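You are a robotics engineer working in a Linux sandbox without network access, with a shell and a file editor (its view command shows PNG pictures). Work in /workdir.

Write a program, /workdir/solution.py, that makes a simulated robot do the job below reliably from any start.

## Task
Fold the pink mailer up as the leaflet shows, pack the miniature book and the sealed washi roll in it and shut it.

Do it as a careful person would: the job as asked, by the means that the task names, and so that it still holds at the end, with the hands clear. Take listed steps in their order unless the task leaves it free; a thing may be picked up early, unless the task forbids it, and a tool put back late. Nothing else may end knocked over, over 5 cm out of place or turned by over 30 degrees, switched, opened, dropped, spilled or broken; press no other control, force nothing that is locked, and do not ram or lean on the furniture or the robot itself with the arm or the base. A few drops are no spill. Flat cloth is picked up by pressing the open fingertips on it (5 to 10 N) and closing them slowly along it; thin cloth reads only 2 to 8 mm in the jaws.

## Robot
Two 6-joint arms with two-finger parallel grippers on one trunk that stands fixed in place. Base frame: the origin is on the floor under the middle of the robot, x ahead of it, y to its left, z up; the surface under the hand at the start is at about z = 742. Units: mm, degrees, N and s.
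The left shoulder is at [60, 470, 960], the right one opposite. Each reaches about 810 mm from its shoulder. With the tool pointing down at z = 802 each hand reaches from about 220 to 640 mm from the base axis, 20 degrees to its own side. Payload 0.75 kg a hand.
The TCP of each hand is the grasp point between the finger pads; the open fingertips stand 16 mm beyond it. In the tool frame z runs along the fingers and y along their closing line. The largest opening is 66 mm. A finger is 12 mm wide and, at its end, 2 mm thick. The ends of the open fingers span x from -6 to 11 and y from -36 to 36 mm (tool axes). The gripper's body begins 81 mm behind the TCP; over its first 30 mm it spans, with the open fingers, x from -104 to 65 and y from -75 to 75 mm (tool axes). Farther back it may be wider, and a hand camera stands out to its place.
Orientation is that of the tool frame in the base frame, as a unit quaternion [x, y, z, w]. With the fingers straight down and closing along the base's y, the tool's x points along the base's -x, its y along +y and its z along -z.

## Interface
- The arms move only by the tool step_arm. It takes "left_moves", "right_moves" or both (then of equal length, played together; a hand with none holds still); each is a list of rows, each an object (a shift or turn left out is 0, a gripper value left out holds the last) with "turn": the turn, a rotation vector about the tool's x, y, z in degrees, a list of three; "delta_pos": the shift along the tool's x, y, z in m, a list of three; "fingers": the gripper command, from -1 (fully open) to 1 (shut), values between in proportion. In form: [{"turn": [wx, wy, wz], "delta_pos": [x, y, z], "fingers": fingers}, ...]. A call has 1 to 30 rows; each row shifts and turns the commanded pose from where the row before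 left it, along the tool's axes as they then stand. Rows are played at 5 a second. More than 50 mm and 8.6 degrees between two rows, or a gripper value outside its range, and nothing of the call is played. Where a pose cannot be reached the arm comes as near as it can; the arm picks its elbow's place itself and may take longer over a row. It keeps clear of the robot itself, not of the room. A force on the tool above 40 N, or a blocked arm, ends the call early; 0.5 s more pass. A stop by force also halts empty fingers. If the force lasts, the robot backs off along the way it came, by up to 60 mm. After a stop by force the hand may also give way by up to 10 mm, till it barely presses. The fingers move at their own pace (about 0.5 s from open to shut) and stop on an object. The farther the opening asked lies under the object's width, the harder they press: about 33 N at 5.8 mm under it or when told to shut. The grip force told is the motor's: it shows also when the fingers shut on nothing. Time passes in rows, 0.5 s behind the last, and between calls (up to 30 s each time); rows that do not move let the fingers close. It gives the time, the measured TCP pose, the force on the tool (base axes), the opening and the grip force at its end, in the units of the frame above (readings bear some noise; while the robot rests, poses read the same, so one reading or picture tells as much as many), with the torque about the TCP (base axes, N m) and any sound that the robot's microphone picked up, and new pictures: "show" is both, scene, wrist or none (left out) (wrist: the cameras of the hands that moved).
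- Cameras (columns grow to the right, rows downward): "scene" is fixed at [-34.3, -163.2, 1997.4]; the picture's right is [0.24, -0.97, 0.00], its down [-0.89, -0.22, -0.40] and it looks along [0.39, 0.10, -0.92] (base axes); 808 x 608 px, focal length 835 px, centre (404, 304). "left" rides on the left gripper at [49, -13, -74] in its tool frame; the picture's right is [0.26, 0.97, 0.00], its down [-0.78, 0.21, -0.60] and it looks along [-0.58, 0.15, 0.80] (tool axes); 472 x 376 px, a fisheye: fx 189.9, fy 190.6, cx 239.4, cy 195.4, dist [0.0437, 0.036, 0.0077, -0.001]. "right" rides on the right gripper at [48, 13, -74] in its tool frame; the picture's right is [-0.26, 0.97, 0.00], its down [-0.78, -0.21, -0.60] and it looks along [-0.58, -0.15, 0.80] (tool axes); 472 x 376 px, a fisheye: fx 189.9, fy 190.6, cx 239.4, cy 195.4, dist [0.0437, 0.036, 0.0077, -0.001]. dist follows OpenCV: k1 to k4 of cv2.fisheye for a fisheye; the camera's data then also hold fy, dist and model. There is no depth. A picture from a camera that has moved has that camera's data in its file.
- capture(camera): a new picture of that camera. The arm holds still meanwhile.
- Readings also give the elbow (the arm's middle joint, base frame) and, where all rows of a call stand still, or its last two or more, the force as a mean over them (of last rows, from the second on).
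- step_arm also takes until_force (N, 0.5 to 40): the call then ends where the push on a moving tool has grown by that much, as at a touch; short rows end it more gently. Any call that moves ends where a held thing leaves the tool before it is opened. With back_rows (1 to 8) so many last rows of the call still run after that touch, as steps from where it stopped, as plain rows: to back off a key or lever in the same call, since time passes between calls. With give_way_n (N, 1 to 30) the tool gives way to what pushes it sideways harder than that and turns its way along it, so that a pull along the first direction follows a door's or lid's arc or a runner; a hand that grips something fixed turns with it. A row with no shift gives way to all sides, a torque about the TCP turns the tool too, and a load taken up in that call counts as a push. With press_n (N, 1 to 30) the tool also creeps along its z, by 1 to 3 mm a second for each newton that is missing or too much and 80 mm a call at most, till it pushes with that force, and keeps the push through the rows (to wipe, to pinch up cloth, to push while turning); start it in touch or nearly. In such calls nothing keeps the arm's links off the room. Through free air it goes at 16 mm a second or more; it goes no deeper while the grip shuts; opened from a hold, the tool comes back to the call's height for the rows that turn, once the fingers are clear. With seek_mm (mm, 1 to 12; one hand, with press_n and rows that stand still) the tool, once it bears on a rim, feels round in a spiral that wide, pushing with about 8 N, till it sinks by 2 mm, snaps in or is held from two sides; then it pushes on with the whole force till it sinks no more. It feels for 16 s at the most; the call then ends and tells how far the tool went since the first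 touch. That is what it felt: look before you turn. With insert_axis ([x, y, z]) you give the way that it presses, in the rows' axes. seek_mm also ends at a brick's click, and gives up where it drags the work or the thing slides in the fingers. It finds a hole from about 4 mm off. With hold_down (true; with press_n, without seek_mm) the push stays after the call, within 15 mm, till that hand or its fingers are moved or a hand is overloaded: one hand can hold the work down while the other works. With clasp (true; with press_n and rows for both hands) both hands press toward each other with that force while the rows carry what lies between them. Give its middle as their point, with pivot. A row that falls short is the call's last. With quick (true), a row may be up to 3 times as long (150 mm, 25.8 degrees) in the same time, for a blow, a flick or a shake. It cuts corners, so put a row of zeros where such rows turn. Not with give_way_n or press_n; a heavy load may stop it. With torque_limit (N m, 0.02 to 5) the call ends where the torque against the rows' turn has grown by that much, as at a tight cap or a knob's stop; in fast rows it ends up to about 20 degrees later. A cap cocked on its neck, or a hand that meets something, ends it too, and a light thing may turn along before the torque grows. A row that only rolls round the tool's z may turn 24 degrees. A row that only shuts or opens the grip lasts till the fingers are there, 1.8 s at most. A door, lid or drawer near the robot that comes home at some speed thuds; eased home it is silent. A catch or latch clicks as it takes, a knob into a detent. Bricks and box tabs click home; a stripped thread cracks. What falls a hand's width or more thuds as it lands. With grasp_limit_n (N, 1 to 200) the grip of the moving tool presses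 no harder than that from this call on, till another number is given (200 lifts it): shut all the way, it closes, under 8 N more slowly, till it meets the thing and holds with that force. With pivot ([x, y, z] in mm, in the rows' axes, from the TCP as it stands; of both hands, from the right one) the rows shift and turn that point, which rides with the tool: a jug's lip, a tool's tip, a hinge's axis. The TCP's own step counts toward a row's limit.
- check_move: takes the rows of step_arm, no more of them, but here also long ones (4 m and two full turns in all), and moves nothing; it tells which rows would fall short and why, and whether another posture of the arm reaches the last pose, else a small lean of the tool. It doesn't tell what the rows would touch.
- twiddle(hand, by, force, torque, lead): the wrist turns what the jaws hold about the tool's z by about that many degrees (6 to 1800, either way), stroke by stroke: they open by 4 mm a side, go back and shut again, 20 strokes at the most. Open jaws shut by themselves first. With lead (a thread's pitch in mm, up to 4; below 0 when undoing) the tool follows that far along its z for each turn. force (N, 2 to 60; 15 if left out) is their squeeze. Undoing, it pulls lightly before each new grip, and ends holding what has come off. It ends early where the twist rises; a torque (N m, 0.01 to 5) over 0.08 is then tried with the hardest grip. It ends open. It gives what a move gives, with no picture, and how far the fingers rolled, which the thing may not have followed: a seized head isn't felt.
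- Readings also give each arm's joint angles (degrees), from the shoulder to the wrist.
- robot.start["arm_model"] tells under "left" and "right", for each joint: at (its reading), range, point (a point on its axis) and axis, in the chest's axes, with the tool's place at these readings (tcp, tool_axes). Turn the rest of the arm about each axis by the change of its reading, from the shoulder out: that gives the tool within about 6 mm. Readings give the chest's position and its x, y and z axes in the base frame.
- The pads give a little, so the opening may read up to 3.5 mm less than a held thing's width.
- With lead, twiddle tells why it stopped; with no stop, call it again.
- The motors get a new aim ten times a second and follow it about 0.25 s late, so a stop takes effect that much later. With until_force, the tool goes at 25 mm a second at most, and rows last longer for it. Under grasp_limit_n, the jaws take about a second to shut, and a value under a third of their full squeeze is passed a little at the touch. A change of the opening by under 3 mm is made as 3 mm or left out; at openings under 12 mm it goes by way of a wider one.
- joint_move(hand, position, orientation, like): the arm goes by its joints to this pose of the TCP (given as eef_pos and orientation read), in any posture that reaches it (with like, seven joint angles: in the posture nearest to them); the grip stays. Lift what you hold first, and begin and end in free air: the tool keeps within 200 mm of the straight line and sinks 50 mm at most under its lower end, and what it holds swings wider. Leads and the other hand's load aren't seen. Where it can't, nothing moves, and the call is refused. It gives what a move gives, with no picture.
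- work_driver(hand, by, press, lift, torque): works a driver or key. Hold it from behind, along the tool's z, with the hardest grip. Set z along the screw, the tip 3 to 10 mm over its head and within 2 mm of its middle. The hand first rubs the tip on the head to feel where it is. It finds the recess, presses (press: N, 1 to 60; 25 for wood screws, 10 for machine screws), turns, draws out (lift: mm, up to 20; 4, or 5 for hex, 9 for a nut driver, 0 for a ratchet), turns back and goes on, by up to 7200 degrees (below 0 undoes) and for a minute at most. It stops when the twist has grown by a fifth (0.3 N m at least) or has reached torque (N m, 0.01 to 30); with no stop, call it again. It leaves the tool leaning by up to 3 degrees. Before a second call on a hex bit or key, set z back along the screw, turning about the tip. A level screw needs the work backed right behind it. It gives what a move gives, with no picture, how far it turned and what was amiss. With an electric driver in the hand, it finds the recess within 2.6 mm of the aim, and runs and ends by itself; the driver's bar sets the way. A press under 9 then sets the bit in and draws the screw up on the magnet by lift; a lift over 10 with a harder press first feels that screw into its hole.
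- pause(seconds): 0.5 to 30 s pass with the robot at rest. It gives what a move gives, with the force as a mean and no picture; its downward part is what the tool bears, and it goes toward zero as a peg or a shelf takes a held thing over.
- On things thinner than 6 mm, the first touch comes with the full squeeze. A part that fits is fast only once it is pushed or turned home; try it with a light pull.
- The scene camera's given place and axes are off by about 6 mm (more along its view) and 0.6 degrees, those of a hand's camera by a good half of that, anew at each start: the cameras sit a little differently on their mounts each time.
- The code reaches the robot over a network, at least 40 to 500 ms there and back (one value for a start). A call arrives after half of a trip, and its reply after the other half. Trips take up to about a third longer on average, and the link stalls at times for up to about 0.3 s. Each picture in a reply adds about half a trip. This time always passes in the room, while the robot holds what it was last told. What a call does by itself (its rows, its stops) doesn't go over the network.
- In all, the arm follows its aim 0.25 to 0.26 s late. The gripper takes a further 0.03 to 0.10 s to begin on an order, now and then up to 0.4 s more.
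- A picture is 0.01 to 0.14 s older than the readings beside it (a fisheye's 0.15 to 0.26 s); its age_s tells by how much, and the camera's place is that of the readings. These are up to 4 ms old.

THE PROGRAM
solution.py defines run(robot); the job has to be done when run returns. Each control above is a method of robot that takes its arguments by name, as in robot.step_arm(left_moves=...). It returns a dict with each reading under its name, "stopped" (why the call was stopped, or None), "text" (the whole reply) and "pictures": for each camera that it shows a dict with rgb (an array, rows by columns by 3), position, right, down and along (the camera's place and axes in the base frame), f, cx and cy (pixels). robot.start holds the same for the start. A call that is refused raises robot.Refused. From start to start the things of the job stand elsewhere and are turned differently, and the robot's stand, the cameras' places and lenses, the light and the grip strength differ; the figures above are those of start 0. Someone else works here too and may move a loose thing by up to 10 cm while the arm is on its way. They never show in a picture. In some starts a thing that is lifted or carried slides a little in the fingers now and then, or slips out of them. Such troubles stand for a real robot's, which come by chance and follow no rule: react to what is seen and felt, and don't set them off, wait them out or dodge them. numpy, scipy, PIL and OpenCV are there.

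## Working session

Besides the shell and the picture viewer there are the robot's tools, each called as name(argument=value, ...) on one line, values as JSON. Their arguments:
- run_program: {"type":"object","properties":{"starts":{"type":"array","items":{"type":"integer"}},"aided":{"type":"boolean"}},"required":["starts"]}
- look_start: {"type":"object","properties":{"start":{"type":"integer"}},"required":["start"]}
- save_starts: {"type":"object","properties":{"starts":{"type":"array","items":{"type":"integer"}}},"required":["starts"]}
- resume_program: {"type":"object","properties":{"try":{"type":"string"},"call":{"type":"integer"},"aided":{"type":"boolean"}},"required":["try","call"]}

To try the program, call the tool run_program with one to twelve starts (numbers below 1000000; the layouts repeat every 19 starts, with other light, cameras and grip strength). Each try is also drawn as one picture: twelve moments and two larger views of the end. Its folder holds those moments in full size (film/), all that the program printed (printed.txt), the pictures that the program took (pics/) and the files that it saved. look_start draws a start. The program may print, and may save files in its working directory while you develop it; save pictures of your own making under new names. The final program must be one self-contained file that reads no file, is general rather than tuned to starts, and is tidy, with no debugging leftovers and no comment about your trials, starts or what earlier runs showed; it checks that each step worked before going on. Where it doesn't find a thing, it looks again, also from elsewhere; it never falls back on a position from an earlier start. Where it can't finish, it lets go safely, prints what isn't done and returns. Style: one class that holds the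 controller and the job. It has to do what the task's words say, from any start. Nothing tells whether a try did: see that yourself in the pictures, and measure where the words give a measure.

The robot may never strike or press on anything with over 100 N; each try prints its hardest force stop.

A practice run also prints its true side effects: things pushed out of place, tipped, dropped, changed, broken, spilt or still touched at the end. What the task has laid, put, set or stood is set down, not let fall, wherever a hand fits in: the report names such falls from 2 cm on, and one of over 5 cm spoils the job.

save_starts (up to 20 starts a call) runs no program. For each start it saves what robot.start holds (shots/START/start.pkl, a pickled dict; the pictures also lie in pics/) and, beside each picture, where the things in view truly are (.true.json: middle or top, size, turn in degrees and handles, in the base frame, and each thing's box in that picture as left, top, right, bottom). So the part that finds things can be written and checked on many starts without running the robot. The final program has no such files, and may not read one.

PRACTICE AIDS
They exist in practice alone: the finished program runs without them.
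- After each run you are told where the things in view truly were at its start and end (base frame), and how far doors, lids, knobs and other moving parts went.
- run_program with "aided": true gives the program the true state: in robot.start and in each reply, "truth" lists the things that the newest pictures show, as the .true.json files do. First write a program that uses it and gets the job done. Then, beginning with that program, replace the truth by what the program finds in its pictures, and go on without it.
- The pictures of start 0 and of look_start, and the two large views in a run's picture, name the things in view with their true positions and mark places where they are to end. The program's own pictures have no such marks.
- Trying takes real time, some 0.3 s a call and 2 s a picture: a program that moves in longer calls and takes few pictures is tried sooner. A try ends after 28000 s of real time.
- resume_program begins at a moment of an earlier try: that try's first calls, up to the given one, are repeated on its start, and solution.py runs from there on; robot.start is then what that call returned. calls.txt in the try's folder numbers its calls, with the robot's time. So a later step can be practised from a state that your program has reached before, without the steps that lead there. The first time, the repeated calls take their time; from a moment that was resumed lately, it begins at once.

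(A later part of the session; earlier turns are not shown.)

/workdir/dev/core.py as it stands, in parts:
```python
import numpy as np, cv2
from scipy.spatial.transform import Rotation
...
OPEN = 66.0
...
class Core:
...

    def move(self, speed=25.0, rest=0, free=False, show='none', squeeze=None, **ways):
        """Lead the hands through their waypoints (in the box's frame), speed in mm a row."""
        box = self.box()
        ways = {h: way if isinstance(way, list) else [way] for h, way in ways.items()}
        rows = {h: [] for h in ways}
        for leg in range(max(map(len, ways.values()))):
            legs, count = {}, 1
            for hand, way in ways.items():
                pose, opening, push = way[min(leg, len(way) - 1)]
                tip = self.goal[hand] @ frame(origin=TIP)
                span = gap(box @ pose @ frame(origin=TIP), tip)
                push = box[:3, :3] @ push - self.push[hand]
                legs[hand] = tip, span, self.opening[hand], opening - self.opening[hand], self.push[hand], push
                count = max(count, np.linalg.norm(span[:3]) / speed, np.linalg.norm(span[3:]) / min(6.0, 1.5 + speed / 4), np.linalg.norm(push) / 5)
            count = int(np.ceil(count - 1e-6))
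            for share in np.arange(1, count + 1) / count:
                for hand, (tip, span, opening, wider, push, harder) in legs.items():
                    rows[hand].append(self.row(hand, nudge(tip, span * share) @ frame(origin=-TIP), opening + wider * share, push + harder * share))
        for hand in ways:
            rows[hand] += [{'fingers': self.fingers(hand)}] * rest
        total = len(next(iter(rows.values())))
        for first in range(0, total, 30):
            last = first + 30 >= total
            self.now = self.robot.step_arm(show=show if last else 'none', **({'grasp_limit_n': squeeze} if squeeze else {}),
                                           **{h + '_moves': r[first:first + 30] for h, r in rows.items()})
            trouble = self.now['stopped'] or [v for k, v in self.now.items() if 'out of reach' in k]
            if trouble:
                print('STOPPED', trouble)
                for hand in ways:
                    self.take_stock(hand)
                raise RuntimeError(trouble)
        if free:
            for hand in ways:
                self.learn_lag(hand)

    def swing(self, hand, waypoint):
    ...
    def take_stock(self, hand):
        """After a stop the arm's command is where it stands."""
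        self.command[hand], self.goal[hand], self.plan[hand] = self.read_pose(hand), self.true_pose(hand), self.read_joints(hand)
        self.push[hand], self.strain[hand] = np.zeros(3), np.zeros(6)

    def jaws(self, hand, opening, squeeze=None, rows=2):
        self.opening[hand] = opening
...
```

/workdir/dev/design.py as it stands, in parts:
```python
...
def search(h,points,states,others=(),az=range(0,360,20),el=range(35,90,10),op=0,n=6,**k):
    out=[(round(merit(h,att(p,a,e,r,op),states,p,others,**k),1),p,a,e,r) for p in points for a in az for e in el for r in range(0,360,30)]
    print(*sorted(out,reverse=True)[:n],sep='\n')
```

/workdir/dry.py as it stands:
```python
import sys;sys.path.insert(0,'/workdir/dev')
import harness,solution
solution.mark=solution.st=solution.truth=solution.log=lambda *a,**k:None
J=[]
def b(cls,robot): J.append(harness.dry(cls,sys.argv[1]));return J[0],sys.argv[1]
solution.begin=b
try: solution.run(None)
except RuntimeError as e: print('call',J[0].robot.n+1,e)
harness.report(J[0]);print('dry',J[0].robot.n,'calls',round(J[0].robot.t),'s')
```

```bash
cd /workdir
python3 - <<'E'
s=open('dev/core.py').read()
s=s.replace("def move(self, speed=25.0, rest=0, free=False, show='none', squeeze=None, **ways):","def move(self, speed=25.0, rest=0, free=False, show='none', squeeze=None, again=3, **ways):")
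s=s.replace("        rows = {h: [] for h in ways}\n","        rows, ends = {h: [] for h in ways}, []\n")
s=s.replace("""opening + wider * share, push + harder * share))
""","""opening + wider * share, push + harder * share))
            ends.append(len(rows[hand]))
""")
s=s.replace("""                    self.take_stock(hand)
                raise RuntimeError(trouble)
""","""                    self.take_stock(hand)
                if again and 'left the tool' in str(trouble):
                    leg = np.searchsorted(ends, first + int(re.search(r'row (\\d+)|$', trouble).group(1) or 30))
                    return self.move(speed, rest, free, show, squeeze, again - 1, **{h: way[min(leg, len(way) - 1):] for h, way in ways.items()})
                raise RuntimeError(trouble)
""")
s=s.replace("import numpy as np, cv2","import re, numpy as np, cv2")
s=s.replace("""        self.push[hand], self.strain[hand] = np.zeros(3), np.zeros(6)

    def jaws""","""        self.push[hand], self.strain[hand], self.opening[hand] = np.zeros(3), np.zeros(6), min(self.now[hand + '_opening'], OPEN)

    def jaws""")
open('dev/core.py','w').write(s)
E
python3 dry.py risen | grep -v '^  ('
```

```text
call hands lowL lowR xmin reachL reachR j5L j5R j6L j6R
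CARD 
dry 244 calls 25 s
```

resume_program(try="runs/041_start10", call=228, aided=true)

```text
start 10: the program ran to its end; ended at 497 s after 19 calls; force stops 0; side effects: mailer right side is still touched; mailer right inner is still touched; picture: runs/042_start10/film.png
truly, at the start (base frame, mm): pink mailer middle [316.0, 61.0, 743.0], turned -92.0 degrees; miniature book middle [476.0, -193.0, 751.0], turned 166.0 degrees; pink mailer inside top [320.0, 61.0, 745.0], turned -92.0 degrees; sealed washi roll middle [553.0, 236.0, 750.0], turned -68.0 degrees; pink mailer left inner wall middle [322.0, 244.0, 743.0], turned to 0.0 degrees (shut 90.0, open 0.0); pink mailer left wall top middle [321.0, 212.0, 743.0], turned to 0.0 degrees (shut 90.0, open 0.0); pink mailer left back ear middle [402.0, 167.0, 743.0], turned to 0.0 degrees (shut 90.0, open 0.0); pink mailer left outer wall middle [320.0, 179.0, 743.0], turned to -0.0 degrees (shut 90.0, open 0.0); folded blue t-shirt middle [369.0, 420.0, 773.0], turned -89.0 degrees; pink mailer left lid wing middle [485.0, 154.0, 743.0], turned to 0.0 degrees (shut 90.0, open 0.0); pink mailer left front ear middle [238.0, 172.0, 743.0], turned to -0.0 degrees (shut 90.0, open 0.0); folded blue t-shirt middle [379.0, 424.0, 752.0], turned -91.0 degrees; pink mailer right wall top middle [311.0, -90.0, 743.0], turned to 0.0 degrees (shut 90.0, open 0.0); pink mailer right inner wall middle [310.0, -122.0, 743.0], turned to 0.0 degrees (shut 90.0, open 0.0); pink mailer right outer wall middle [312.0, -57.0, 743.0], turned to -0.0 degrees (shut 90.0, open 0.0); pink mailer right back ear middle [395.0, -50.0, 743.0], turned to 0.0 degrees (shut 90.0, open 0.0)
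truly, at the end (base frame, mm): pink mailer middle [368.0, -75.0, 743.0], turned -86.0 degrees; miniature book middle [274.0, -433.0, 749.0], turned -180.0 degrees; pink mailer inside top [372.0, -75.0, 745.0], turned -86.0 degrees; sealed washi roll middle [553.0, 236.0, 750.0], turned -68.0 degrees; pink mailer right inner wall middle [373.0, -145.0, 784.0], turned to 106.0 degrees (shut 90.0, open 0.0); pink mailer right outer wall middle [374.0, -164.0, 773.0], turned to 87.3 degrees (shut 90.0, open 0.0); pink mailer right front ear middle [341.0, -162.0, 773.0], turned to 89.1 degrees (shut 90.0, open 0.0); pink mailer right wall top middle [374.0, -163.0, 805.0], turned to 42.3 degrees (shut 90.0, open 0.0); pink mailer right back ear middle [406.0, -158.0, 773.0], turned to 89.1 degrees (shut 90.0, open 0.0); pink mailer left outer wall middle [361.0, 43.0, 744.0], turned to 0.0 degrees (shut 90.0, open 0.0); pink mailer left front ear middle [300.0, 29.0, 771.0], turned to -13.7 degrees (shut 90.0, open 0.0); pink mailer left wall top middle [358.0, 76.0, 744.0], turned to -0.2 degrees (shut 90.0, open 0.0); pink mailer front wall middle [312.0, -78.0, 773.0], turned to 85.5 degrees (shut 90.0, open 0.0); pink mailer left back ear middle [425.0, 36.0, 771.0], turned to -18.9 degrees (shut 90.0, open 0.0); pink mailer back wall middle [424.0, -71.0, 773.0], turned to 85.9 degrees (shut 90.0, open 0.0); pink mailer right lid wing middle [436.0, -169.0, 855.0], turned to 1.3 degrees (shut 90.0, open 0.0)
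truly, parts that move: pink mailer left inner wall turns from 90 (shut) to 0 (open) degrees: 0 at the start, 0 to 11.9 on the way, 11.9 at the end; pink mailer left wall top turns from 90 (shut) to 0 (open) degrees: 0 at the start, -0.2 to 0 on the way, -0.2 at the end; pink mailer left back ear turns from 90 (shut) to 0 (open) degrees: 0 at the start, -18.9 to 0 on the way, -18.9 at the end; pink mailer left outer wall turns from 90 (shut) to 0 (open) degrees: -0 at the start, -0 to 0.1 on the way, 0 at the end; pink mailer left lid wing turns from 90 (shut) to 0 (open) degrees: 0 at the start, 0 to 0.3 on the way, 0.3 at the end; pink mailer left front ear turns from 90 (shut) to 0 (open) degrees: -0 at the start, -13.7 to -0 on the way, -13.7 at the end; pink mailer right wall top turns from 90 (shut) to 0 (open) degrees: 0 at the start, -1.5 to 60 on the way, 42.3 at the end; pink mailer right inner wall turns from 90 (shut) to 0 (open) degrees: 0 at the start, 0 to 134.5 on the way, 106 at the end
RESUME risen 0.3
  (231) [60  6 45] [  -6.8 -117.3   75.8] op 0.0 F [-2 -3  0] Rinner=39 Router=65 Rfrontear=93 front=85 Rbackear=93 back=86 @363,-71,743 y3 t0
  (232) [76  8 50] [ -8.1 -93.1  78.5] op 0.0 F [-3 -4  0] Rinner=39 Router=83 Rfrontear=93 Rbackear=93 front=85 back=86 @363,-71,743 y3 t0
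  (233) [89 10 52] [ -7.4 -76.6  75.2] op 0.0 F [-3 -6  3] Rinner=57 Rwalltop=8 Router=91 Rfrontear=93 Rbackear=93 front=85 back=86 @363,-71,743 y3 t0
  (234) [90 11 64] [ -7.5 -75.1  72.5] op 0.0 F [-4 -6  5] Rinner=65 Rwalltop=11 Router=91 Rfrontear=93 Rbackear=93 front=85 back=86 @363,-71,743 y3 t0
  (235) open [ -6.5 -45.4  72.4] [ -6.8 -99.2  72.6] op 53.8 F [-3 -5  2] 
  (236) z66 [ -6.  -43.4  66.3] [ -6.5 -97.2  66.2] op 53.8 F [1 1 3] Rinner=82 Rwalltop=12 Router=91 Rfrontear=93 Rbackear=94 front=85 back=86 @363,-71,743 y3 t0
  (237) z52 [ -6.  -43.4  52.5] [ -6.4 -97.2  52.3] op 53.8 F [0 0 3] Rinner=99 Rwalltop=12 Router=91 Rfrontear=93 Rbackear=94 front=85 back=86 @363,-71,743 y3 t0
  (238) z38 [ -5.4 -51.8  39.1] [ -5.6 -90.   39.1] op 38.2 F [ 1 -1  5] Rinner=120 Rwalltop=10 Router=91 Rfrontear=93 Rbackear=94 front=85 back=86 @363,-71,743 y3 t0
STOPPED stopped in row 5 (right hand): the held thing left the tool; the commanded pose is now the measured one
  (240) z28 [ -3.8 -68.9  28.5] [ -3.9 -89.9  28.5] op 21.0 F [-1 -3 -1] Rinner=134 Router=90 Rwalltop=24 Rfrontear=90 Rbackear=90 front=85 back=86 @363,-71,744 y3 t0
  (241) pinched [ -1.3 -76.1  26.8] [ -1.3 -87.2  26.7] op 11.1 F [2 1 2] Rinner=126 Router=90 Rwalltop=48 Rfrontear=90 Rbackear=90 front=86 back=87 @366,-68,743 y3 t0
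[242]  [366.0, -68.0, 744.0] -87.0 0 back=87 front=86 Lbackear=-19 Lfrontear=-14 Rbackear=90 Rfrontear=90 Rinner=126 Rlidwing=1 Router=90 Rwalltop=50
MARK pinch call 243
  (244) down [ -1.1 -78.   26.2] [ -1.  -86.2  26.1] op 8.2 F [-1  0 13] Rinner=121 Router=90 Rwalltop=59 Rfrontear=90 Rbackear=90 front=86 back=87 @366,-67,744 y3 t0
  (245) down [ -0.8 -77.9  25.9] [ -0.8 -86.1  25.8] op 8.2 F [-2 -2 31] Rinner=120 Router=90 Rwalltop=60 Rfrontear=90 Rbackear=90 front=86 back=87 @366,-67,743 y3 t0
  (246) open [  0.6 -72.1  25.1] [  0.6 -88.3  24.7] op 16.2 F [1 0 0] Rinner=121 Router=90 Rfrontear=90 Rwalltop=48 Rbackear=90 front=86 back=86 @368,-69,744 y3 t0
  (247) open [  1.1 -61.7  25.8] [  0.9 -97.9  25. ] op 36.3 F [ 0 -1 -2] Rinner=106 Router=87 Rfrontear=89 Rwalltop=42 Rbackear=89 front=86 back=86 @368,-75,743 y4 t0
```

```bash
cd /workdir && ls && cat solution.py && cat dev/harness.py dry.py
```

```text
dev
dry.py
marks
pics
runs
shots
solution.py
start0
tmp
import sys; sys.path.insert(0,'/workdir/dev')
from job import *
from harness import *
def run(robot):
    j,at=begin(Job,robot)
    if at=='held':
        j.raise_wall('right');mark(j,'risen');at='risen'
    if at=='risen':
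        j.roll_wall('right');truth(j)
        mark(j,'pinch');at='pinch'
    if at=='pinch':
        h='right'
        w=j.here(h)
        for d,f in ((3,8),(6,16)):
            j.move(speed=2,rest=2,show='wrist',right=bearing(shifted(w,-UP*d),f));j.note('down',h)
        j.move(speed=2,rest=2,show='wrist',right=spot(shifted(w,-UP*5)[0],16));j.note('open',h)
        j.move(speed=2,rest=2,show='wrist',right=spot(shifted(w,-UP*5)[0],36));j.note('open',h)
import pickle,os,glob,numpy as np
np.set_printoptions(precision=1,suppress=True,linewidth=200)
class Wrap:
    def __init__(s,r,n=0): s.r=r;s.start=r.start;s.Refused=r.Refused;s.n=n;s.truth={}
    def __getattr__(s,k):
        f=getattr(s.r,k)
        def g(**a):
            s.n+=1;o=f(**a)
            for t in o.get('truth',None) or []: s.truth[t['name']]=dict(t,n=s.n)
            return o
        return g
def mark(j,name):
    r=j.robot;j.now=r.pause(seconds=.5)
    d={k:v for k,v in j.__dict__.items() if k not in('robot','now')}
    key=f"{j.now['clock']}_{j.now['left_eef_pos']}_{j.now['right_eef_pos']}".replace(' ','')
    os.makedirs('/workdir/marks',exist_ok=True)
    pickle.dump((name,r.n,d),open(f'/workdir/marks/{key}.pkl','wb'));print('MARK',name,'call',r.n)
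def begin(cls,robot):
    s=robot.start
    if s['clock']==0: return cls(Wrap(robot)),None
    def dist(f):
        c,l,r=map(eval,os.path.basename(f)[:-4].split('_'))
        return abs(c-s['clock'])*3+np.linalg.norm(np.r_[l,r]-np.r_[s['left_eef_pos'],s['right_eef_pos']])
    f=min(glob.glob('/workdir/marks/*.pkl'),key=dist)
    name,n,d=pickle.load(open(f,'rb'));print('RESUME',name,round(dist(f),1))
    j=cls.__new__(cls);j.__dict__.update(d);j.robot=Wrap(robot,n);j.now=s
    return j,name
def truth(j,label='',cam='scene'):
    if cam: j.robot.capture(camera=cam)
    t={k:v for k,v in j.robot.truth.items() if v['n']>=j.robot.n-(0 if cam else 1)}
    ab=lambda n:n.replace('pink mailer ','').replace('left ','L').replace('right ','R').replace(' wall','').replace(' ','')
    m=t.get('pink mailer',{})
    print(f'[{j.robot.n}]',label,m.get('centre'),m.get('yaw'),m.get('tilt'),' '.join(f"{ab(k)}={v['now']:.0f}" for k,v in sorted(t.items()) if 'now' in v and abs(v['now'])>.6))
def st(j,label=''):
    B=j.box()[:3,:3]
    print(f'  ({j.robot.n})',label,*[f"{h[0]} {j.tip(h)} F{B.T@j.now[h+'_ft_force']}" for h in('left','right')],[l for l in j.now['text'].split('\n') if 'sound' in l or 'heard' in l] or '')
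LOG=[]
def log(j,tag=''):
    LOG.append(dict(tag=tag,now={k:v for k,v in j.now.items() if k not in('pictures','truth')},cmd=dict(j.command),goal=dict(j.goal),plan=dict(j.plan),drift=dict(j.drift),lag=dict(j.lag),state=j.state))
    pickle.dump((j.chain,LOG),open('log.pkl','wb'))
from core import *
from scipy.spatial import cKDTree
def _box(x,y,z,s=10):
    g=[np.linspace(a,b,max(2,int((b-a)/s)+1)) for a,b in(x,y,z)]
    P=np.stack(np.meshgrid(*g,indexing='ij'),-1);m=np.ones(P.shape[:3],bool);m[1:-1,1:-1,1:-1]=0
    return P[m]
BODY=np.vstack([_box((-35,33),(-75,75),(-105,-70)),_box((33,62),(-22,22),(-95,-72)),_box((-108,-35),(-23,23),(-150,-85)),_box((-35,35),(-35,35),(-230,-105))])
def fingers(op):
    P=[]
    for d in (0,3,7,12,18,25,32,39,46,56,66,76):
        w=min(2.7+.42*d,28);t=min(1.5+.52*d,28);c=2.5*max(0,1-d/80)
        for x in np.linspace(-w,w,max(2,int(w/3)+1)):
            for y in (0,t/2,t):
                for sg in(1,-1): P.append((c+x,sg*(y+op/2),16-d))
    return np.array(P)
def cloud(X,op): return carry(X,np.vstack([BODY,fingers(op)]))
def clearance(j):
    c={h:cloud(j.goal[h],j.opening[h]) for h in HANDS}
    return cKDTree(c['left']).query(c['right'])[0].min(),[carry(j.goal[h],BODY)[:,2].min()-TABLE for h in HANDS]
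class Fake:
    """kinematic stand-in for dry runs"""
    class Refused(Exception): pass
    def __init__(s,j): s.j=j;s.n=0;s.truth={};s.t=0;s.start=None
    def reply(s):
        j=s.j;o={'stopped':None,'text':'','clock':s.t,'pictures':{}}
        for h in HANDS:
            X=j.forward(h,j.plan[h])[0];z=min(carry(j.goal[h],TIP+[0,y*j.opening[h]/2,0])[2] for y in(-1,1))-TABLE
            o.update({h+'_eef_pos':X[:3,3].tolist(),h+'_orientation':Rotation.from_matrix(X[:3,:3]).as_quat().tolist(),h+'_joint angles':np.insert(j.plan[h],2,0).tolist(),h+'_ft_force':[0,0,max(0,2-z)*3],h+'_opening':j.opening[h] or 58,h+'_torque':[0,0,0],h+'_grip_force':0})
        return o
    def step_arm(s,**a):
        s.n+=1
        for h in HANDS:
            for r in a.get(h+'_moves',[]):
                if np.linalg.norm(r.get('delta_pos',[0]))>.05 or np.linalg.norm(r.get('turn',[0]))>8.6: print('ROW TOO LONG')
        s.t+=.5+.2*max(len(a.get(h+'_moves',[])) for h in HANDS);return s.reply()
    def capture(s,**a): s.n+=1;return s.reply()
    def pause(s,**a): s.n+=1;return s.reply()
SD={}
def card_gap(j,P):
    if not SD:
        for n,p in PANELS.items():
            im=np.ones((800,800),np.uint8);cv2.fillPoly(im,[np.round(np.array(p[3])[:,::-1]+400).astype(np.int32)],0)
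            SD[n]=cv2.distanceTransform(im,cv2.DIST_L2,5)
    P=carry(inverse(j.box()),P);o=[]
    for n,X in j.panels().items():
        Q=carry(inverse(X),P);i=np.clip(Q[:,:2]+400,0,799).astype(int)
        o.append((np.hypot(SD[n][i[:,0],i[:,1]],Q[:,2]-CARD/2).min()-CARD/2,n))
    return min(o)
def audit(j):
    if len(j.goal)<2: return
    d,low=clearance(j);P=np.vstack([cloud(j.goal[h],j.opening[h]) for h in HANDS]);k=P[P[:,2]<860,0].min(initial=999)
    q=[j.solve(h,j.goal[h],j.plan[h]+j.offsets(h))[0] for h in HANDS]
    r=[np.linalg.norm((j.forward(h,a)[2][4]-j.chain[h]['points'][1])) for h,a in zip(HANDS,q)]
    v=np.r_[d,low,k,610-np.array(r),[abs(a[4]) for a in q],[175-abs(a[5]) for a in q]]
    for h in HANDS:
        g=card_gap(j,carry(j.goal[h],BODY))
        if g[0]<8: j.robot.cards[j.robot.n,h]=min(j.robot.cards.get((j.robot.n,h),g),g)
    A=j.robot.worst;A[j.robot.n]=np.minimum(A.get(j.robot.n,v),v)
def report(j):
    print('call hands lowL lowR xmin reachL reachR j5L j5R j6L j6R')
    for n,v in j.robot.worst.items():
        if (v<[10,9,9,180,15,15,12,12,8,8]).any(): print(n+1,v.round().astype(int))
    print('CARD',' '.join(f'{n+1}{h[0]}:{g[1]}={g[0]:.0f}' for (n,h),g in j.robot.cards.items()))
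def dry(cls,name):
    f=max((f for f in glob.glob('/workdir/marks/*.pkl') if pickle.load(open(f,'rb'))[0]==name),key=os.path.getmtime)
    j=cls.__new__(cls);_,n,d=pickle.load(open(f,'rb'));j.__dict__.update(d);j.robot=Fake(j);j.robot.n=n;j.robot.worst={};j.robot.cards={};j.now=j.robot.reply();j.learn_lag=lambda h:None
    j.audit=lambda:audit(j);j.view=lambda *a:None;j.fit_blank=lambda *a:None
    return j
import sys;sys.path.insert(0,'/workdir/dev')
import harness,solution
solution.mark=solution.st=solution.truth=solution.log=lambda *a,**k:None
J=[]
def b(cls,robot): J.append(harness.dry(cls,sys.argv[1]));return J[0],sys.argv[1]
solution.begin=b
try: solution.run(None)
except RuntimeError as e: print('call',J[0].robot.n+1,e)
harness.report(J[0]);print('dry',J[0].robot.n,'calls',round(J[0].robot.t),'s')
```

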